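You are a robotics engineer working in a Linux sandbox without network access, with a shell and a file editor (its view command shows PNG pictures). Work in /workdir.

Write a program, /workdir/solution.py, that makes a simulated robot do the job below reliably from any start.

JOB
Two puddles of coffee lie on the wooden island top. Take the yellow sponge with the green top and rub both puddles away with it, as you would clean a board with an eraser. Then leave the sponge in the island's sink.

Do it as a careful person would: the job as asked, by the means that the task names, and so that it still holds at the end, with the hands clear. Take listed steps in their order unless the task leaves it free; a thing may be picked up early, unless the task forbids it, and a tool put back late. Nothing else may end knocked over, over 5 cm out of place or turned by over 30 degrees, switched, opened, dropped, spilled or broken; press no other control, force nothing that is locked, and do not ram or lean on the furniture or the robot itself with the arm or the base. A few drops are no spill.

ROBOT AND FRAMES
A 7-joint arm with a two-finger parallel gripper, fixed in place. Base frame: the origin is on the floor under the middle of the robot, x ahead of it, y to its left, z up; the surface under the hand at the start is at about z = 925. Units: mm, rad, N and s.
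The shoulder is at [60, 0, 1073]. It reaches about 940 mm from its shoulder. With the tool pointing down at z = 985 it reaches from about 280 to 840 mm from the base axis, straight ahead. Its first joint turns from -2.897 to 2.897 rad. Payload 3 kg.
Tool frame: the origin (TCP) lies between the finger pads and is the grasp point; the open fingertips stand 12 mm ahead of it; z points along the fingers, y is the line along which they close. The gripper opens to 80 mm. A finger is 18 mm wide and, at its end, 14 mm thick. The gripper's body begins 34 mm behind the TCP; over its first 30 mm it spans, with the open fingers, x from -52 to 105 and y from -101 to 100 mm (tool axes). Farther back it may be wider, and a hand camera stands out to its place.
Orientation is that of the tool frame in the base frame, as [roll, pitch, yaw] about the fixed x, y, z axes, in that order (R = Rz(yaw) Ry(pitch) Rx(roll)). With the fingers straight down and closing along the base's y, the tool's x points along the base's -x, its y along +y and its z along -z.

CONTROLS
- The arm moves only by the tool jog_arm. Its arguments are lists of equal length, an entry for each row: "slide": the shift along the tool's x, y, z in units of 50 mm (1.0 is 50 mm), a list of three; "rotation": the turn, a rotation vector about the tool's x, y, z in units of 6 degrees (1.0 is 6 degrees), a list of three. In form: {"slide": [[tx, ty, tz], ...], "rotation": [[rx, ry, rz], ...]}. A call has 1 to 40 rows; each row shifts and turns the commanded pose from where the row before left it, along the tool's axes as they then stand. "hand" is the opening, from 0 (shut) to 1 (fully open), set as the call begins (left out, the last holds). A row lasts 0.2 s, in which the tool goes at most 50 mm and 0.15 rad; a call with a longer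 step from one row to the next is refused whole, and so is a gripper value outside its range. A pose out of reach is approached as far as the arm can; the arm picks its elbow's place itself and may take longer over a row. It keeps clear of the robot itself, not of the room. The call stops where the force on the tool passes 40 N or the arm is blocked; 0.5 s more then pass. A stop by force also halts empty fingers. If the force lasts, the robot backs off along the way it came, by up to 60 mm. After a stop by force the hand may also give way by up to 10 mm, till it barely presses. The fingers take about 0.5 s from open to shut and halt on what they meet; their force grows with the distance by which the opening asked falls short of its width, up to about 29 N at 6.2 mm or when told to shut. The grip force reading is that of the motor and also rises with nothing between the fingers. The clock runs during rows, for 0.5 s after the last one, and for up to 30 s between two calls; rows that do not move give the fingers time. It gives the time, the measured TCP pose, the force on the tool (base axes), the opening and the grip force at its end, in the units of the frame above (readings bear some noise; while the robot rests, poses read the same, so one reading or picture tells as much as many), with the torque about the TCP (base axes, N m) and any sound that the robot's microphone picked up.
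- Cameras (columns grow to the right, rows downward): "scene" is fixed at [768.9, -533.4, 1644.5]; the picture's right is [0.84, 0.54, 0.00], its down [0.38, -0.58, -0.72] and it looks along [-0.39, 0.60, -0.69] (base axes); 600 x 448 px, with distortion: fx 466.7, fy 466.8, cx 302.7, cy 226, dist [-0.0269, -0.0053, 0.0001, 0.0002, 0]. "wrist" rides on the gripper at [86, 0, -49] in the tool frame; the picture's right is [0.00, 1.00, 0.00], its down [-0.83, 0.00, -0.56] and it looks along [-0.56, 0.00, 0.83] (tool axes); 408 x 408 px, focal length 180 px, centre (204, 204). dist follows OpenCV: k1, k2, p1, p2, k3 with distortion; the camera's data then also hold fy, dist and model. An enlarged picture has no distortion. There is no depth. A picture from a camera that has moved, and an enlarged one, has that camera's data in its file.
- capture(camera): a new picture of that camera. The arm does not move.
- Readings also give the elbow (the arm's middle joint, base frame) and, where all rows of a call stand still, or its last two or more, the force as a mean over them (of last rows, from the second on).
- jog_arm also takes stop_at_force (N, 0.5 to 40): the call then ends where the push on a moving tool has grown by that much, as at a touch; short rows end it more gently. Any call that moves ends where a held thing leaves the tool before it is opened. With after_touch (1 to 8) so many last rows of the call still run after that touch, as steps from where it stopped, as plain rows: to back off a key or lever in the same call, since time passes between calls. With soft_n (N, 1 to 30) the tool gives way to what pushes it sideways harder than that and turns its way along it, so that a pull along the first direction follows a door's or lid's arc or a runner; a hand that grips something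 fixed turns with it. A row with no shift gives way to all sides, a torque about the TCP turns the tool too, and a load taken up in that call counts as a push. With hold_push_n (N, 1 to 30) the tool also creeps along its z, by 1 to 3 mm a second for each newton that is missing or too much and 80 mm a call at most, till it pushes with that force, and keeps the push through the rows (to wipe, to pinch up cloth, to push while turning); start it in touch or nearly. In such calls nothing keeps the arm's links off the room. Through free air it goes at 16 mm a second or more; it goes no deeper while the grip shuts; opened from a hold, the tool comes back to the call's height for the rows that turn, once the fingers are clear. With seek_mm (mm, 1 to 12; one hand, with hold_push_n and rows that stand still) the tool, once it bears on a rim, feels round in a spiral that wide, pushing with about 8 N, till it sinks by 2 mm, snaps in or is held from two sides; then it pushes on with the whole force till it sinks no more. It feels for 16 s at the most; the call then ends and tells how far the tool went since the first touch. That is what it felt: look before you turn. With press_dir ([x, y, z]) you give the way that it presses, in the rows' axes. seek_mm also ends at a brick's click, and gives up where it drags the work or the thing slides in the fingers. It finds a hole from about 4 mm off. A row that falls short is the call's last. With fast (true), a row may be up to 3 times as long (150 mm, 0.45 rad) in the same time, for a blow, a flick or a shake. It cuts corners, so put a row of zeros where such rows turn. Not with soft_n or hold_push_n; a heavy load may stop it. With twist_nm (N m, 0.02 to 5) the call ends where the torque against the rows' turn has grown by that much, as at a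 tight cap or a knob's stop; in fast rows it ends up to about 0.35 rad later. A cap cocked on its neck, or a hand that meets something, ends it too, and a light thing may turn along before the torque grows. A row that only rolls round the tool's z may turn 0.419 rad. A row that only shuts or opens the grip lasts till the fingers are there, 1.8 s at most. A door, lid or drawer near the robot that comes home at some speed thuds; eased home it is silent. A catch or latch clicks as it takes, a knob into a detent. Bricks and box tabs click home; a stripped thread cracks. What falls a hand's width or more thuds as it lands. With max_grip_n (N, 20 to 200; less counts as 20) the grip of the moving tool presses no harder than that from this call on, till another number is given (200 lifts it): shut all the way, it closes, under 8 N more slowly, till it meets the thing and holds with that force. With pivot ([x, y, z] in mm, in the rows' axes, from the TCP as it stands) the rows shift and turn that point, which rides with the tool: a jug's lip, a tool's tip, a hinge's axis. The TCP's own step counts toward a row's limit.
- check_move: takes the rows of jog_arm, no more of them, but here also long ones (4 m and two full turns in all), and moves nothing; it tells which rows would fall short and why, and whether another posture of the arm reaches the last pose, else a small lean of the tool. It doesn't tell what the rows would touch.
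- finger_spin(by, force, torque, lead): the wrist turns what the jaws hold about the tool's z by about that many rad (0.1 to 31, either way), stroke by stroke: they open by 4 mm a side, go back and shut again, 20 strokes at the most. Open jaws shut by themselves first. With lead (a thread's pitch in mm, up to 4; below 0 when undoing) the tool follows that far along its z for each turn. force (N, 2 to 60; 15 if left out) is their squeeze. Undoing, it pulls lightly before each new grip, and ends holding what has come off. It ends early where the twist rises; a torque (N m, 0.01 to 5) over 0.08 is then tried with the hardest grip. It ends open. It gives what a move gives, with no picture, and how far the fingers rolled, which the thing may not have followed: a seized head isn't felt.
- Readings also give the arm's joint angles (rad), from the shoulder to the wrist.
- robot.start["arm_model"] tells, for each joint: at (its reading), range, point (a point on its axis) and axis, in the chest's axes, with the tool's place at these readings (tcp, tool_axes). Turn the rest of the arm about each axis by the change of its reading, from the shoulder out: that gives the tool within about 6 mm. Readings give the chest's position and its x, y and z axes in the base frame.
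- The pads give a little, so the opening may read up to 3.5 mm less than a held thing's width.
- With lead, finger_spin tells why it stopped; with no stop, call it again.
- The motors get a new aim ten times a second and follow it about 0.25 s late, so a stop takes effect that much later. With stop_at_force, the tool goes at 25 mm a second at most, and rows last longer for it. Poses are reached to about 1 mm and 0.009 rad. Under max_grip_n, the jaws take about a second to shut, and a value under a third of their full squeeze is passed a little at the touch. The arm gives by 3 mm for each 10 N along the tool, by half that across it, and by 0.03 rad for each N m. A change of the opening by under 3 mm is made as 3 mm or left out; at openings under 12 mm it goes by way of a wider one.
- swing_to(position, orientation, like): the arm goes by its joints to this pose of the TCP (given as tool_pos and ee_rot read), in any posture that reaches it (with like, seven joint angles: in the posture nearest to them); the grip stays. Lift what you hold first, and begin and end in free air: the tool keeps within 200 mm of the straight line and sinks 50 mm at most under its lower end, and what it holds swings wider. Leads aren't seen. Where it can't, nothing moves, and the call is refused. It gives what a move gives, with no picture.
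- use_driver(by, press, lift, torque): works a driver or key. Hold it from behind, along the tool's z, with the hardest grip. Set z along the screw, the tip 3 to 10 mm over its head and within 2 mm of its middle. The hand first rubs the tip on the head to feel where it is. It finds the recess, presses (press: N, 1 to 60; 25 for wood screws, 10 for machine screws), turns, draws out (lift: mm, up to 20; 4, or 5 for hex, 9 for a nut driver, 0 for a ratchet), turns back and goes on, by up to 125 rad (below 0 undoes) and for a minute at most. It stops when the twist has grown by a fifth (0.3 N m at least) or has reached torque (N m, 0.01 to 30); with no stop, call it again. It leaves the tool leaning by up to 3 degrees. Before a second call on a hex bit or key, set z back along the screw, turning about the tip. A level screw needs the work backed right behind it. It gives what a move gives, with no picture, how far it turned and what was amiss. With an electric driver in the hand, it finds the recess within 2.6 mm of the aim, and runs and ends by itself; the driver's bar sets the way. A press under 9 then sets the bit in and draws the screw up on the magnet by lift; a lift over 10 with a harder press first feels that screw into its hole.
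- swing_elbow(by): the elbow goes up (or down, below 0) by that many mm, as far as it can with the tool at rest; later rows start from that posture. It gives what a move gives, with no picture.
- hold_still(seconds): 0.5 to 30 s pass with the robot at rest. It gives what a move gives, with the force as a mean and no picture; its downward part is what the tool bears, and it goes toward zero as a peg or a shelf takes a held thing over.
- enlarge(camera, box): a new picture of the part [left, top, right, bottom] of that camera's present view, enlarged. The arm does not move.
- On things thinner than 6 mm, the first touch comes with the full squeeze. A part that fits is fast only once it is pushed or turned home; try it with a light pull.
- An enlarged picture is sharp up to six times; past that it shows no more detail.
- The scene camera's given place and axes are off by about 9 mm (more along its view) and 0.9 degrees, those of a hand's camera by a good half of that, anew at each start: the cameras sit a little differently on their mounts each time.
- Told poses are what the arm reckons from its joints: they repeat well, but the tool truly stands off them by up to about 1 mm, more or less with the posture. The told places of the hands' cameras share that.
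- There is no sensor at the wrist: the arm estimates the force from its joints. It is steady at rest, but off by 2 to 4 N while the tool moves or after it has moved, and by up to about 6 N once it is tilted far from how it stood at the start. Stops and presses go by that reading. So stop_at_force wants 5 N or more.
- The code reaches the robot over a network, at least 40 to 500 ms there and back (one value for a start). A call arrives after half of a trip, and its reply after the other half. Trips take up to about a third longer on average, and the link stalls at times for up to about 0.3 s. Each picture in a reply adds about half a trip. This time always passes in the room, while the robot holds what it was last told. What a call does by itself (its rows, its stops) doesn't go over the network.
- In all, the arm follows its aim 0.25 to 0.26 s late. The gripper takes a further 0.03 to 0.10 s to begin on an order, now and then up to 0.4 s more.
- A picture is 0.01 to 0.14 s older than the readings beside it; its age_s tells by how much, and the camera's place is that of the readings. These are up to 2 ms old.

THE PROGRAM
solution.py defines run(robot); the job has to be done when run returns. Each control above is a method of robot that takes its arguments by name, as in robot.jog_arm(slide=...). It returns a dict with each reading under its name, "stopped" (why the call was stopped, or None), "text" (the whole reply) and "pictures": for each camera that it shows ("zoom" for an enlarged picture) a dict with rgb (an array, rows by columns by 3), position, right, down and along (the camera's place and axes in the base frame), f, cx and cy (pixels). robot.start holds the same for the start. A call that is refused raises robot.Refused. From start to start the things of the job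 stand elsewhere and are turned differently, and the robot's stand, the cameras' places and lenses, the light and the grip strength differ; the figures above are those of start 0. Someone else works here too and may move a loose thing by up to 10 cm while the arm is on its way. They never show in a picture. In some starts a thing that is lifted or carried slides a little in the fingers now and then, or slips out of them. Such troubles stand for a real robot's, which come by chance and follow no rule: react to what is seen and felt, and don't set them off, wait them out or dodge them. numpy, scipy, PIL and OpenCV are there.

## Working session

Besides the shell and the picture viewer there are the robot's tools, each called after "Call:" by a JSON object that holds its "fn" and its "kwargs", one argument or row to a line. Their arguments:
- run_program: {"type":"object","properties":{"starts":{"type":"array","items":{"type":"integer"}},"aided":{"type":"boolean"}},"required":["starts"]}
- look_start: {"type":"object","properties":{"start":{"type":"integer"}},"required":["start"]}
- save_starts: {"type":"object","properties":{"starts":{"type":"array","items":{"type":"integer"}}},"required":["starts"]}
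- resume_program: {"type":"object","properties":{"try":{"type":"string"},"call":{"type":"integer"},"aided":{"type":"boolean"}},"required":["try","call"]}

Start 0 reads:
t: 0.0
tool_pos: [347.8, 397.7, 1169.9]
ee_rot: [3.141, 0.0, -3.141]
contact_force: [0.0, 0.0, 0.0]
wrist_torque: [0.0, 0.0, 0.0]
grip_width: 80.0
gripper_force: 0.0
joint angles: [0.909, -0.222, 0.031, 2.063, 0.007, 1.302, 0.939]
elbow: [65.1, 10.0, 1399.1]
chest position: [0.0, 0.1, 1073.0]
chest axes: [[1.0, 0.0, 0.0], [0.0, 1.0, 0.0], [0.0, 0.0, 1.0]]
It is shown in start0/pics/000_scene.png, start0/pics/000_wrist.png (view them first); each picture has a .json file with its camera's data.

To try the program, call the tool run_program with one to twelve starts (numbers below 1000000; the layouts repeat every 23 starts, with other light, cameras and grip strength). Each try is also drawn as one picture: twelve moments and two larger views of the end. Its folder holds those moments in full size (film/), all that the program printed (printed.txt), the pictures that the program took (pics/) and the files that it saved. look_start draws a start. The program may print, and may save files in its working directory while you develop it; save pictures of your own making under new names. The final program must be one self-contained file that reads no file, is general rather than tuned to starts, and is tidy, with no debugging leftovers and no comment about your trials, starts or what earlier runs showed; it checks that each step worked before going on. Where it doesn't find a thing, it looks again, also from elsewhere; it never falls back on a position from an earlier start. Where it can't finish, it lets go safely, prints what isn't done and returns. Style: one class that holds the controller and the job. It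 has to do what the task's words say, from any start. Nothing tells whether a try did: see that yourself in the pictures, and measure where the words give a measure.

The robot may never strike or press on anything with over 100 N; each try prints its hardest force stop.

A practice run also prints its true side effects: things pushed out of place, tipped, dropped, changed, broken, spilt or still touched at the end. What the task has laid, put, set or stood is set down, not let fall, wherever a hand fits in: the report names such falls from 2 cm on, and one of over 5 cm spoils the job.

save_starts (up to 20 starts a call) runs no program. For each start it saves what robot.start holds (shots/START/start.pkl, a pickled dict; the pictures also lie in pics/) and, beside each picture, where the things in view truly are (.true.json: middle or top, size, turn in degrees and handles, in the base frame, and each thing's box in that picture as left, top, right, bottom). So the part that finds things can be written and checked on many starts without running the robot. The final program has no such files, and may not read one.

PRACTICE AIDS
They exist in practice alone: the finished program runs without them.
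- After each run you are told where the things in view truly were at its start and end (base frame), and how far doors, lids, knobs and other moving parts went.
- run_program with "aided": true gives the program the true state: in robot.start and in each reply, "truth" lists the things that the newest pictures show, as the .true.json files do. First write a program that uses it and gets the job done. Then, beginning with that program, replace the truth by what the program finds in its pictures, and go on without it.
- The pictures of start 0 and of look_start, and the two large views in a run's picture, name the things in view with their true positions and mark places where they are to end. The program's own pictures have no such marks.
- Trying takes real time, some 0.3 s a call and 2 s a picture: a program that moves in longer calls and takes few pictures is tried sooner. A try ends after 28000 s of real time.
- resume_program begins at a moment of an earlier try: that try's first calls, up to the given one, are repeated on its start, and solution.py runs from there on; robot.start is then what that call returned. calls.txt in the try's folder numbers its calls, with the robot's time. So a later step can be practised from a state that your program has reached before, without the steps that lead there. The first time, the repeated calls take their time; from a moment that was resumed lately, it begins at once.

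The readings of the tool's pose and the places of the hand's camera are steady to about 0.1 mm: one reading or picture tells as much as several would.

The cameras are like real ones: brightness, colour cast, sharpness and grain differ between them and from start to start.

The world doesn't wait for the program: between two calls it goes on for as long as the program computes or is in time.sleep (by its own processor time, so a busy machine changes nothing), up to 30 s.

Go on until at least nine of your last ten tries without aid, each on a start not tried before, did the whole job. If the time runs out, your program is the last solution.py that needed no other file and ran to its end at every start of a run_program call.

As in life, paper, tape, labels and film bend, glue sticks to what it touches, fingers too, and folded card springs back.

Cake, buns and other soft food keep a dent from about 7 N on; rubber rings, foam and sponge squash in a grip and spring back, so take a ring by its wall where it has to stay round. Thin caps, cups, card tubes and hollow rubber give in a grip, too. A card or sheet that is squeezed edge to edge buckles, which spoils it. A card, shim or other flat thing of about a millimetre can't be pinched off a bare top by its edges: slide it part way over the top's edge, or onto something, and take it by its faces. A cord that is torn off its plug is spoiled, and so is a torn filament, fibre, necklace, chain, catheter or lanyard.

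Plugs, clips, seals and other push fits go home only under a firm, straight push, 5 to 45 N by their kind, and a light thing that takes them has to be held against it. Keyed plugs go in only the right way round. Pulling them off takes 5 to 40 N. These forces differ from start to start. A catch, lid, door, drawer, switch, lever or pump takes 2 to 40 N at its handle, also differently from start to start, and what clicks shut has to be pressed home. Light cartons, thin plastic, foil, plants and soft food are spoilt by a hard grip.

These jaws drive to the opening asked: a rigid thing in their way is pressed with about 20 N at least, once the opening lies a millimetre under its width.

```bash
cd /workdir; ls -laR . | head -50; cat start0/pics/*.json; nproc; python3 -V
```

```text
.:
total 16
drwxr-xr-x  4 agent agent 4096 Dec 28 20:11 .
drwxr-xr-x 22 root  root  4096 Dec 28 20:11 ..
drwxr-xr-x  2 agent agent 4096 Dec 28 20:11 pics
drwxr-xr-x  3 agent agent 4096 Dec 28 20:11 start0

./pics:
total 8
drwxr-xr-x 2 agent agent 4096 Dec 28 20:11 .
drwxr-xr-x 4 agent agent 4096 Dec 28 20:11 ..

./start0:
total 12
drwxr-xr-x 3 agent agent 4096 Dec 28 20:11 .
drwxr-xr-x 4 agent agent 4096 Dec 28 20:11 ..
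drwxr-xr-x 2 agent agent 4096 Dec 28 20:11 pics

./start0/pics:
total 696
drwxr-xr-x 2 agent agent   4096 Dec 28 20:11 .
drwxr-xr-x 3 agent agent   4096 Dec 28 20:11 ..
-rw-r--r-- 1 agent agent    274 Jan  1  1970 000_scene.json
-rw-r--r-- 1 agent agent 447937 Jan  1  1970 000_scene.png
-rw-r--r-- 1 agent agent    191 Jan  1  1970 000_wrist.json
-rw-r--r-- 1 agent agent 244358 Jan  1  1970 000_wrist.png
{"position": [768.9, -533.4, 1644.5], "right": [0.8394, 0.5434, 0.0], "down": [0.377, -0.5824, -0.7202], "along": [-0.3914, 0.6045, -0.6938], "f": 466.7, "cx": 302.7, "cy": 226.0, "fy": 466.8, "dist": [-0.0269, -0.0053, 0.0001, 0.0002, 0], "model": "radial", "age_s": 0.099}{"position": [261.3, 398.4, 1218.6], "right": [0.0, 1.0, -0.0009], "down": [0.8274, 0.0004, 0.5616], "along": [0.5616, -0.0007, -0.8274], "f": 180.4, "cx": 204.0, "cy": 204.0, "age_s": 0.029}2
Python 3.13.15
```

View /workdir/start0/pics/000_scene.png

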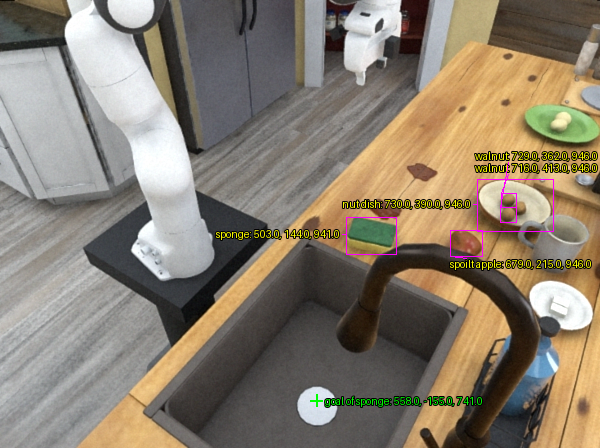

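View /workdir/start0/pics/000_wrist.png

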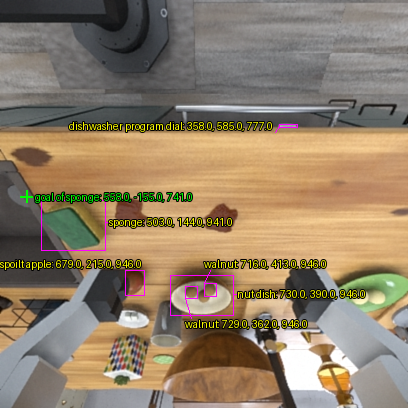

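Call:
{"fn": "save_starts", "kwargs": {
  "starts": [0,1,2,3,4,5,6,7,8,9,10,11]
}}

```text
shots/0: start.pkl, pics/000_scene.true.json, pics/000_wrist.true.json
shots/1: start.pkl, pics/000_scene.true.json, pics/000_wrist.true.json
shots/2: start.pkl, pics/000_scene.true.json, pics/000_wrist.true.json
shots/3: start.pkl, pics/000_scene.true.json, pics/000_wrist.true.json
shots/4: start.pkl, pics/000_scene.true.json, pics/000_wrist.true.json
shots/5: start.pkl, pics/000_scene.true.json, pics/000_wrist.true.json
shots/6: start.pkl, pics/000_scene.true.json, pics/000_wrist.true.json
shots/7: start.pkl, pics/000_scene.true.json, pics/000_wrist.true.json
shots/8: start.pkl, pics/000_scene.true.json, pics/000_wrist.true.json
shots/9: start.pkl, pics/000_scene.true.json, pics/000_wrist.true.json
shots/10: start.pkl, pics/000_scene.true.json, pics/000_wrist.true.json
shots/11: start.pkl, pics/000_scene.true.json, pics/000_wrist.true.json
```

```bash
cd /workdir; ls -R shots/0; cat shots/0/pics/*.true.json; python3 -c "
import pickle
d=pickle.load(open('shots/0/start.pkl','rb'))
for k,v in d.items():
    if k=='pictures':
        for c,p in v.items():
            print(c,{a:(b if a!='rgb' else b.shape) for a,b in p.items()})
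    else: print(k,':',v)
"
```

```text
shots/0:
pics
start.pkl

shots/0/pics:
000_scene.json
000_scene.png
000_scene.true.json
000_wrist.json
000_wrist.png
000_wrist.true.json
{"time_s": 0.0, "things": [{"name": "sponge", "centre": [503.0, 144.0, 941.0], "corners": [[538.0, 185.0, 928.0], [452.0, 161.0, 928.0], [468.0, 103.0, 928.0], [554.0, 127.0, 942.0]], "top_z": 957.0, "box": [346, 217, 396, 254]}, {"name": "island sink", "top": [558.0, -155.0, 741.0], "size": [295.0, 400.0], "yaw": 0.0}, {"name": "walnut", "centre": [716.0, 413.0, 946.0], "size": [34.0, 31.0, 31.0], "yaw": -82.0, "tilt": 48, "foot_top_z": [919.0, 973.0], "box": [501, 193, 516, 207]}, {"name": "dishwasher program dial", "centre": [358.0, 585.0, 777.0], "handles": [[355.0, 585.0, 777.0]], "moves": "turns", "axis": [1.0, 0.0, 0.0], "pivot": [369.0, 585.0, 777.0], "now": 0.0, "shut_open": [0.0, 240.0]}, {"name": "spoilt apple", "centre": [679.0, 215.0, 946.0], "size": [70.0, 66.0, 54.0], "yaw": 0.0, "tilt": 30, "foot_top_z": [906.0, 986.0], "box": [450, 230, 482, 256]}, {"name": "walnut", "centre": [729.0, 362.0, 946.0], "size": [34.0, 31.0, 31.0], "yaw": -90.0, "tilt": 19, "foot_top_z": [925.0, 967.0], "box": [500, 207, 516, 222]}, {"name": "nut dish", "centre": [730.0, 390.0, 946.0], "size": [160.0, 156.0, 42.0], "yaw": -90.0, "tilt": 0, "foot_top_z": [925.0, 967.0], "box": [477, 179, 553, 231]}]}{"time_s": 0.0, "things": [{"name": "sponge", "centre": [503.0, 144.0, 941.0], "corners": [[538.0, 185.0, 928.0], [452.0, 161.0, 928.0], [468.0, 103.0, 928.0], [554.0, 127.0, 942.0]], "top_z": 957.0, "box": [41, 200, 105, 250]}, {"name": "island sink", "top": [558.0, -155.0, 741.0], "size": [295.0, 400.0], "yaw": 0.0}, {"name": "walnut", "centre": [716.0, 413.0, 946.0], "size": [34.0, 31.0, 31.0], "yaw": -82.0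, "tilt": 48, "foot_top_z": [919.0, 973.0], "box": [204, 283, 216, 296]}, {"name": "dishwasher program dial", "centre": [358.0, 585.0, 777.0], "handles": [[355.0, 585.0, 777.0]], "moves": "turns", "axis": [1.0, 0.0, 0.0], "pivot": [369.0, 585.0, 777.0], "now": 0.0, "shut_open": [0.0, 240.0], "box": [279, 124, 297, 127]}, {"name": "spoilt apple", "centre": [679.0, 215.0, 946.0], "size": [70.0, 66.0, 54.0], "yaw": 0.0, "tilt": 30, "foot_top_z": [906.0, 986.0], "box": [125, 270, 144, 295]}, {"name": "walnut", "centre": [729.0, 362.0, 946.0], "size": [34.0, 31.0, 31.0], "yaw": -90.0, "tilt": 19, "foot_top_z": [925.0, 967.0], "box": [185, 286, 197, 298]}, {"name": "nut dish", "centre": [730.0, 390.0, 946.0], "size": [160.0, 156.0, 42.0], "yaw": -90.0, "tilt": 0, "foot_top_z": [925.0, 967.0], "box": [170, 275, 233, 315]}]}stopped : None
text : t: 0.0
tool_pos: [347.8, 397.7, 1169.9]
ee_rot: [3.141, 0.0, -3.141]
contact_force: [0.0, 0.0, 0.0]
wrist_torque: [0.0, 0.0, 0.0]
grip_width: 80.0
gripper_force: 0.0
joint angles: [0.909, -0.222, 0.031, 2.063, 0.007, 1.302, 0.939]
elbow: [65.1, 10.0, 1399.1]
chest position: [0.0, 0.1, 1073.0]
chest axes: [[1.0, 0.0, 0.0], [0.0, 1.0, 0.0], [0.0, 0.0, 1.0]]
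t : 0.0
tool_pos : [347.8, 397.7, 1169.9]
ee_rot : [3.141, 0.0, -3.141]
contact_force : [0.0, 0.0, 0.0]
wrist_torque : [0.0, 0.0, 0.0]
grip_width : 80.0
gripper_force : 0.0
joint angles : [0.909, -0.222, 0.031, 2.063, 0.007, 1.302, 0.939]
elbow : [65.1, 10.0, 1399.1]
chest position : [0.0, 0.1, 1073.0]
chest axes : [[1.0, 0.0, 0.0], [0.0, 1.0, 0.0], [0.0, 0.0, 1.0]]
scene {'position': array([ 768.9, -533.4, 1644.5]), 'right': array([0.8394, 0.5434, 0.    ]), 'down': array([ 0.377 , -0.5824, -0.7202]), 'along': array([-0.3914,  0.6045, -0.6938]), 'f': 466.7, 'cx': 302.7, 'cy': 226.0, 'fy': 466.8, 'dist': array([-0.0269, -0.0053,  0.0001,  0.0002,  0.    ]), 'model': 'radial', 'age_s': 0.099, 'rgb': (448, 600, 3)}
wrist {'position': array([ 261.3,  398.4, 1218.6]), 'right': array([ 0.e+00,  1.e+00, -9.e-04]), 'down': array([8.274e-01, 4.000e-04, 5.616e-01]), 'along': array([ 5.616e-01, -7.000e-04, -8.274e-01]), 'f': 180.4, 'cx': 204.0, 'cy': 204.0, 'age_s': 0.029, 'rgb': (408, 408, 3)}
arm_model : {'at': [0.90914, -0.22235, 0.03194, 2.06263, 0.00733, 1.30167, 0.93829], 'range': [[-2.86234, 2.86234], [-1.72788, 1.72788], [-2.86234, 2.86234], [0.10472, 3.03687], [-2.86234, 2.86234], [-0.57596, 3.12414], [-3.64774, 2.07694]], 'point': [[60.0, 0.0, 0.0], [60.0, 0.0, 0.0], [17.2, -55.0, 308.2], [64.5, 10.1, 326.4], [295.8, 326.7, 303.7], [295.8, 326.7, 303.7], [347.8, 397.7, 196.7]], 'axis': [[0.0, 0.0, 1.0], [-0.789, 0.6144, 0.0], [-0.1355, -0.174, 0.9754], [-0.8077, 0.5896, -0.007], [0.5698, 0.7774, -0.2663], [-0.8065, 0.5912, 0.0001], [-0.0002, -0.0002, -1.0]], 'slides': [False, False, False, False, False, False, False], 'tcp': [347.8, 397.6, 96.7], 'tool_axes': [[-1.0, 0.0001, 0.0002], [0.0001, 1.0, -0.0002], [-0.0002, -0.0002, -1.0]]}
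```

Call:
{"fn": "save_starts", "kwargs": {
  "starts": [12,13,14,15,16,17,18,19,20,21,22]
}}

```text
shots/12: start.pkl, pics/000_scene.true.json, pics/000_wrist.true.json
shots/13: start.pkl, pics/000_scene.true.json, pics/000_wrist.true.json
shots/14: start.pkl, pics/000_scene.true.json, pics/000_wrist.true.json
shots/15: start.pkl, pics/000_scene.true.json, pics/000_wrist.true.json
shots/16: start.pkl, pics/000_scene.true.json, pics/000_wrist.true.json
shots/17: start.pkl, pics/000_scene.true.json, pics/000_wrist.true.json
shots/18: start.pkl, pics/000_scene.true.json, pics/000_wrist.true.json
shots/19: start.pkl, pics/000_scene.true.json, pics/000_wrist.true.json
shots/20: start.pkl, pics/000_scene.true.json, pics/000_wrist.true.json
shots/21: start.pkl, pics/000_scene.true.json, pics/000_wrist.true.json
shots/22: start.pkl, pics/000_scene.true.json, pics/000_wrist.true.json
```

```bash
cd /workdir; cat > mont.py <<'E'
import pickle,sys,numpy as np,cv2,json
def load(s): return pickle.load(open(f'shots/{s}/start.pkl','rb'))
if __name__=='__main__':
    for g in range(0,23,4):
        rows=[]
        for s in range(g,min(g+4,23)):
            d=load(s)
            a=d['pictures']['scene']['rgb']; b=d['pictures']['wrist']['rgb']
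            im=np.zeros((448,1008,3),np.uint8); im[:a.shape[0],:a.shape[1]]=a; im[:408,600:]=b
            cv2.putText(im,str(s),(610,440),0,1,(255,255,255),2)
            rows.append(im)
        while len(rows)<4: rows.append(rows[0]*0)
        cv2.imwrite(f'pics/m{g}.png',np.vstack([np.hstack(rows[:2]),np.hstack(rows[2:])])[...,::-1])
    for s in range(23):
        d=load(s); t=json.load(open(f'shots/{s}/pics/000_scene.true.json'))['things']
        print(s,d['tool_pos'],d['ee_rot'],d['pictures']['scene']['position'],d['pictures']['scene']['along'])
        for x in t:
            if x['name'] in('sponge','island sink'): print('   ',{k:v for k,v in x.items() if k!='box'})
        print('    ',[(x['name'],x.get('centre')) for x in t if x['name'] not in('sponge','island sink')])
E
python3 mont.py
```

```text
0 [347.8, 397.7, 1169.9] [3.141, 0.0, -3.141] [ 768.9 -533.4 1644.5] [-0.3914  0.6045 -0.6938]
    {'name': 'sponge', 'centre': [503.0, 144.0, 941.0], 'corners': [[538.0, 185.0, 928.0], [452.0, 161.0, 928.0], [468.0, 103.0, 928.0], [554.0, 127.0, 942.0]], 'top_z': 957.0}
    {'name': 'island sink', 'top': [558.0, -155.0, 741.0], 'size': [295.0, 400.0], 'yaw': 0.0}
     [('walnut', [716.0, 413.0, 946.0]), ('dishwasher program dial', [358.0, 585.0, 777.0]), ('spoilt apple', [679.0, 215.0, 946.0]), ('walnut', [729.0, 362.0, 946.0]), ('nut dish', [730.0, 390.0, 946.0])]
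1 [493.2, 63.5, 1215.3] [-3.141, -0.004, 3.14] [1283.7  646.4 1748.1] [-0.7044 -0.4353 -0.5606]
    {'name': 'sponge', 'centre': [576.0, 197.0, 941.0], 'corners': [[550.0, 244.0, 928.0], [542.0, 155.0, 942.0], [602.0, 150.0, 928.0], [609.0, 239.0, 928.0]], 'top_z': 957.0}
    {'name': 'island sink', 'top': [558.0, -155.0, 741.0], 'size': [295.0, 400.0], 'yaw': 0.0}
     [('spoilt apple', [679.0, 215.0, 946.0]), ('hand soap dispenser pump', [836.0, -50.0, 1121.0]), ('hand soap dispenser', [845.0, -50.0, 1009.0])]
2 [401.3, 86.2, 1170.8] [3.141, -0.002, -3.141] [ 786.4  572.1 1646.3] [-0.4016 -0.5631 -0.7223]
    {'name': 'sponge', 'centre': [628.0, 260.0, 941.0], 'corners': [[657.0, 306.0, 954.0], [597.0, 304.0, 942.0], [599.0, 214.0, 928.0], [659.0, 216.0, 942.0]], 'top_z': 957.0}
    {'name': 'island sink', 'top': [608.0, -205.0, 741.0], 'size': [295.0, 400.0], 'yaw': 0.0}
     [('spoilt apple', [729.0, 165.0, 946.0])]
3 [476.7, 88.3, 1173.1] [3.141, 0.0, -3.141] [ 998.1  626.7 1502.8] [-0.628  -0.5692 -0.5307]
    {'name': 'sponge', 'centre': [527.0, 135.0, 941.0], 'corners': [[504.0, 184.0, 954.0], [473.0, 132.0, 928.0], [550.0, 86.0, 928.0], [581.0, 138.0, 942.0]], 'top_z': 957.0}
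    {'name': 'island sink', 'top': [608.0, -155.0, 741.0], 'size': [295.0, 400.0], 'yaw': 0.0}
     [('spoilt apple', [729.0, 215.0, 946.0])]
4 [433.4, -49.9, 1181.3] [-3.142, 0.0, 3.141] [1053.1  182.2 1711.6] [-0.65   -0.1248 -0.7496]
    {'name': 'sponge', 'centre': [633.0, 114.0, 941.0], 'corners': [[645.0, 166.0, 954.0], [589.0, 146.0, 928.0], [621.0, 62.0, 928.0], [677.0, 83.0, 942.0]], 'top_z': 957.0}
    {'name': 'island sink', 'top': [608.0, -205.0, 741.0], 'size': [295.0, 400.0], 'yaw': 0.0}
     [('spoilt apple', [729.0, 165.0, 946.0])]
5 [346.1, 252.0, 1219.1] [3.141, 0.0, -3.142] [1219.4  -46.9 1577.4] [-0.7713  0.1495 -0.6187]
    {'name': 'sponge', 'centre': [622.0, 135.0, 941.0], 'corners': [[598.0, 183.0, 942.0], [587.0, 94.0, 954.0], [646.0, 87.0, 928.0], [657.0, 176.0, 928.0]], 'top_z': 957.0}
    {'name': 'island sink', 'top': [608.0, -155.0, 741.0], 'size': [295.0, 400.0], 'yaw': 0.0}
     []
6 [260.6, 282.5, 1236.2] [-3.14, 0.0, 3.141] [ 672.5 -461.  1707.2] [-0.2427  0.6142 -0.7509]
    {'name': 'sponge', 'centre': [635.0, 238.0, 941.0], 'corners': [[653.0, 289.0, 954.0], [595.0, 274.0, 928.0], [617.0, 187.0, 928.0], [675.0, 202.0, 942.0]], 'top_z': 957.0}
    {'name': 'island sink', 'top': [608.0, -105.0, 741.0], 'size': [295.0, 400.0], 'yaw': 0.0}
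     []
7 [275.3, 487.2, 1139.1] [-3.141, 0.0, 3.14] [ 936.2  708.1 1539. ] [-0.5836 -0.5767 -0.5717]
    {'name': 'sponge', 'centre': [624.0, 177.0, 941.0], 'corners': [[656.0, 220.0, 942.0], [572.0, 190.0, 954.0], [592.0, 134.0, 942.0], [676.0, 164.0, 928.0]], 'top_z': 957.0}
    {'name': 'island sink', 'top': [608.0, -105.0, 741.0], 'size': [295.0, 400.0], 'yaw': 0.0}
     [('dishwasher program dial', [408.0, 635.0, 777.0])]
8 [285.8, 367.0, 1240.3] [3.142, 0.0, 3.142] [1056.2  542.4 1598.5] [-0.6237 -0.4422 -0.6445]
    {'name': 'sponge', 'centre': [686.0, 257.0, 941.0], 'corners': [[705.0, 308.0, 928.0], [646.0, 294.0, 942.0], [667.0, 206.0, 954.0], [726.0, 220.0, 942.0]], 'top_z': 957.0}
    {'name': 'island sink', 'top': [658.0, -105.0, 741.0], 'size': [295.0, 400.0], 'yaw': 0.0}
     []
9 [382.1, -25.2, 1192.3] [-3.142, 0.0, -3.141] [1003.8  509.2 1637.9] [-0.5765 -0.4483 -0.6831]
    {'name': 'sponge', 'centre': [557.0, 144.0, 941.0], 'corners': [[596.0, 181.0, 928.0], [508.0, 166.0, 942.0], [518.0, 107.0, 928.0], [606.0, 122.0, 928.0]], 'top_z': 957.0}
    {'name': 'island sink', 'top': [658.0, -155.0, 741.0], 'size': [295.0, 400.0], 'yaw': 0.0}
     []
10 [299.9, 414.0, 1216.2] [3.142, 0.0, -3.14] [ 601.9 -640.1 1534.1] [-0.1935  0.788  -0.5845]
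    {'name': 'sponge', 'centre': [571.0, 225.0, 941.0], 'corners': [[545.0, 272.0, 928.0], [537.0, 183.0, 942.0], [597.0, 178.0, 928.0], [605.0, 267.0, 928.0]], 'top_z': 957.0}
    {'name': 'island sink', 'top': [558.0, -105.0, 741.0], 'size': [295.0, 400.0], 'yaw': 0.0}
     []
11 [409.6, 75.8, 1164.2] [-3.138, -0.002, -3.141] [ 924.9  473.9 1746.2] [-0.4802 -0.3653 -0.7975]
    {'name': 'sponge', 'centre': [601.0, 185.0, 941.0], 'corners': [[632.0, 229.0, 928.0], [548.0, 197.0, 942.0], [570.0, 141.0, 928.0], [654.0, 173.0, 928.0]], 'top_z': 957.0}
    {'name': 'island sink', 'top': [658.0, -105.0, 741.0], 'size': [295.0, 400.0], 'yaw': 0.0}
     []
12 [488.2, -176.9, 1150.2] [3.141, 0.0, -3.142] [ 833.5  696.  1474.9] [-0.5256 -0.6653 -0.5302]
    {'name': 'sponge', 'centre': [393.0, 151.0, 941.0], 'corners': [[430.0, 190.0, 928.0], [343.0, 171.0, 928.0], [356.0, 112.0, 928.0], [443.0, 131.0, 942.0]], 'top_z': 957.0}
    {'name': 'island sink', 'top': [558.0, -155.0, 741.0], 'size': [295.0, 400.0], 'yaw': 0.0}
     [('island tap', [797.0, -250.0, 1026.0]), ('hand soap dispenser pump', [836.0, -50.0, 1121.0]), ('hand soap dispenser', [845.0, -50.0, 1009.0]), ('wire caddy', [845.0, -77.0, 964.0]), ('dish soap dispenser pump', [871.0, -380.0, 1122.0])]
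13 [478.9, 49.2, 1212.4] [3.141, 0.0, 3.141] [ 650.2 -606.8 1631.1] [-0.1991  0.7113 -0.6741]
    {'name': 'sponge', 'centre': [642.0, 158.0, 941.0], 'corners': [[664.0, 207.0, 928.0], [605.0, 197.0, 928.0], [620.0, 109.0, 942.0], [679.0, 119.0, 928.0]], 'top_z': 957.0}
    {'name': 'island sink', 'top': [608.0, -155.0, 741.0], 'size': [295.0, 400.0], 'yaw': 0.0}
     [('spoilt apple', [729.0, 215.0, 946.0]), ('hand soap dispenser pump', [886.0, -50.0, 1121.0])]
14 [412.2, -82.2, 1201.4] [3.142, 0.0, -3.141] [1088.3 -213.2 1666.5] [-0.6324  0.3096 -0.7101]
    {'name': 'sponge', 'centre': [630.0, 146.0, 941.0], 'corners': [[651.0, 196.0, 928.0], [592.0, 184.0, 942.0], [609.0, 96.0, 954.0], [668.0, 107.0, 942.0]], 'top_z': 957.0}
    {'name': 'island sink', 'top': [608.0, -155.0, 741.0], 'size': [295.0, 400.0], 'yaw': 0.0}
     []
15 [399.4, 95.4, 1216.5] [3.14, 0.0, 3.142] [1414.2   46.5 1953.4] [-0.6702  0.0028 -0.7421]
    {'name': 'sponge', 'centre': [795.0, 66.0, 941.0], 'corners': [[839.0, 97.0, 928.0], [750.0, 95.0, 942.0], [751.0, 35.0, 928.0], [840.0, 37.0, 928.0]], 'top_z': 957.0}
    {'name': 'island sink', 'top': [658.0, -205.0, 741.0], 'size': [295.0, 400.0], 'yaw': 0.0}
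     []
16 [325.3, -184.9, 1178.2] [-3.141, -0.004, -3.14] [1040.3  500.4 1624.2] [-0.6122 -0.4368 -0.6591]
    {'name': 'sponge', 'centre': [665.0, 149.0, 941.0], 'corners': [[645.0, 199.0, 928.0], [626.0, 111.0, 954.0], [685.0, 99.0, 928.0], [704.0, 187.0, 928.0]], 'top_z': 957.0}
    {'name': 'island sink', 'top': [658.0, -155.0, 741.0], 'size': [295.0, 400.0], 'yaw': 0.0}
     []
17 [399.0, 156.4, 1159.5] [3.141, 0.002, 3.14] [ 151.8 -548.1 1566.9] [ 0.4265  0.6905 -0.5842]
    {'name': 'sponge', 'centre': [553.0, 143.0, 941.0], 'corners': [[520.0, 186.0, 954.0], [501.0, 129.0, 928.0], [586.0, 100.0, 928.0], [605.0, 157.0, 942.0]], 'top_z': 957.0}
    {'name': 'island sink', 'top': [658.0, -155.0, 741.0], 'size': [295.0, 400.0], 'yaw': 0.0}
     [('dishwasher start button', [467.0, 305.0, 771.0]), ('spoilt apple', [779.0, 215.0, 946.0])]
18 [402.8, 139.3, 1141.2] [3.14, 0.002, -3.138] [ 232.4 -621.1 1560.6] [ 0.2871  0.7564 -0.5878]
    {'name': 'sponge', 'centre': [622.0, 145.0, 941.0], 'corners': [[608.0, 197.0, 928.0], [569.0, 152.0, 928.0], [636.0, 93.0, 942.0], [676.0, 138.0, 928.0]], 'top_z': 957.0}
    {'name': 'island sink', 'top': [608.0, -155.0, 741.0], 'size': [295.0, 400.0], 'yaw': 0.0}
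     [('spoilt apple', [729.0, 215.0, 946.0])]
19 [406.8, 53.1, 1248.8] [-3.141, 0.0, -3.141] [1255.3 -162.4 1564.9] [-0.7515  0.253  -0.6093]
    {'name': 'sponge', 'centre': [753.0, 118.0, 941.0], 'corners': [[796.0, 151.0, 928.0], [706.0, 145.0, 928.0], [710.0, 85.0, 928.0], [799.0, 91.0, 942.0]], 'top_z': 957.0}
    {'name': 'island sink', 'top': [658.0, -155.0, 741.0], 'size': [295.0, 400.0], 'yaw': 0.0}
     []
20 [382.4, 338.0, 1185.0] [-3.141, 0.0, -3.142] [ 118.4 -901.2 1699.2] [ 0.244   0.7861 -0.5679]
    {'name': 'sponge', 'centre': [557.0, 190.0, 941.0], 'corners': [[565.0, 243.0, 942.0], [511.0, 218.0, 928.0], [549.0, 137.0, 928.0], [603.0, 162.0, 928.0]], 'top_z': 957.0}
    {'name': 'island sink', 'top': [558.0, -105.0, 741.0], 'size': [295.0, 400.0], 'yaw': 0.0}
     [('spoilt apple', [679.0, 265.0, 946.0]), ('walnut', [729.0, 412.0, 946.0]), ('walnut', [716.0, 463.0, 946.0]), ('nut dish', [730.0, 440.0, 946.0]), ('walnut', [745.0, 448.0, 945.0])]
21 [297.8, 424.1, 1162.9] [-3.142, 0.0, 3.142] [ 720.8 -551.  1649. ] [-0.3462  0.6278 -0.6972]
    {'name': 'sponge', 'centre': [584.0, 141.0, 941.0], 'corners': [[598.0, 193.0, 928.0], [542.0, 174.0, 928.0], [569.0, 89.0, 942.0], [626.0, 108.0, 928.0]], 'top_z': 957.0}
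    {'name': 'island sink', 'top': [558.0, -155.0, 741.0], 'size': [295.0, 400.0], 'yaw': 0.0}
     [('dishwasher program dial', [358.0, 585.0, 777.0])]
22 [452.5, -134.0, 1194.7] [-3.141, 0.0, -3.141] [1085.9   28.  1680.6] [-0.6845  0.0884 -0.7236]
    {'name': 'sponge', 'centre': [674.0, 116.0, 941.0], 'corners': [[631.0, 148.0, 928.0], [628.0, 88.0, 928.0], [717.0, 84.0, 942.0], [720.0, 144.0, 928.0]], 'top_z': 957.0}
    {'name': 'island sink', 'top': [558.0, -155.0, 741.0], 'size': [295.0, 400.0], 'yaw': 0.0}
     [('hand soap dispenser pump', [836.0, -50.0, 1121.0]), ('island tap', [797.0, -250.0, 1026.0]), ('hand soap dispenser', [845.0, -50.0, 1009.0])]
```

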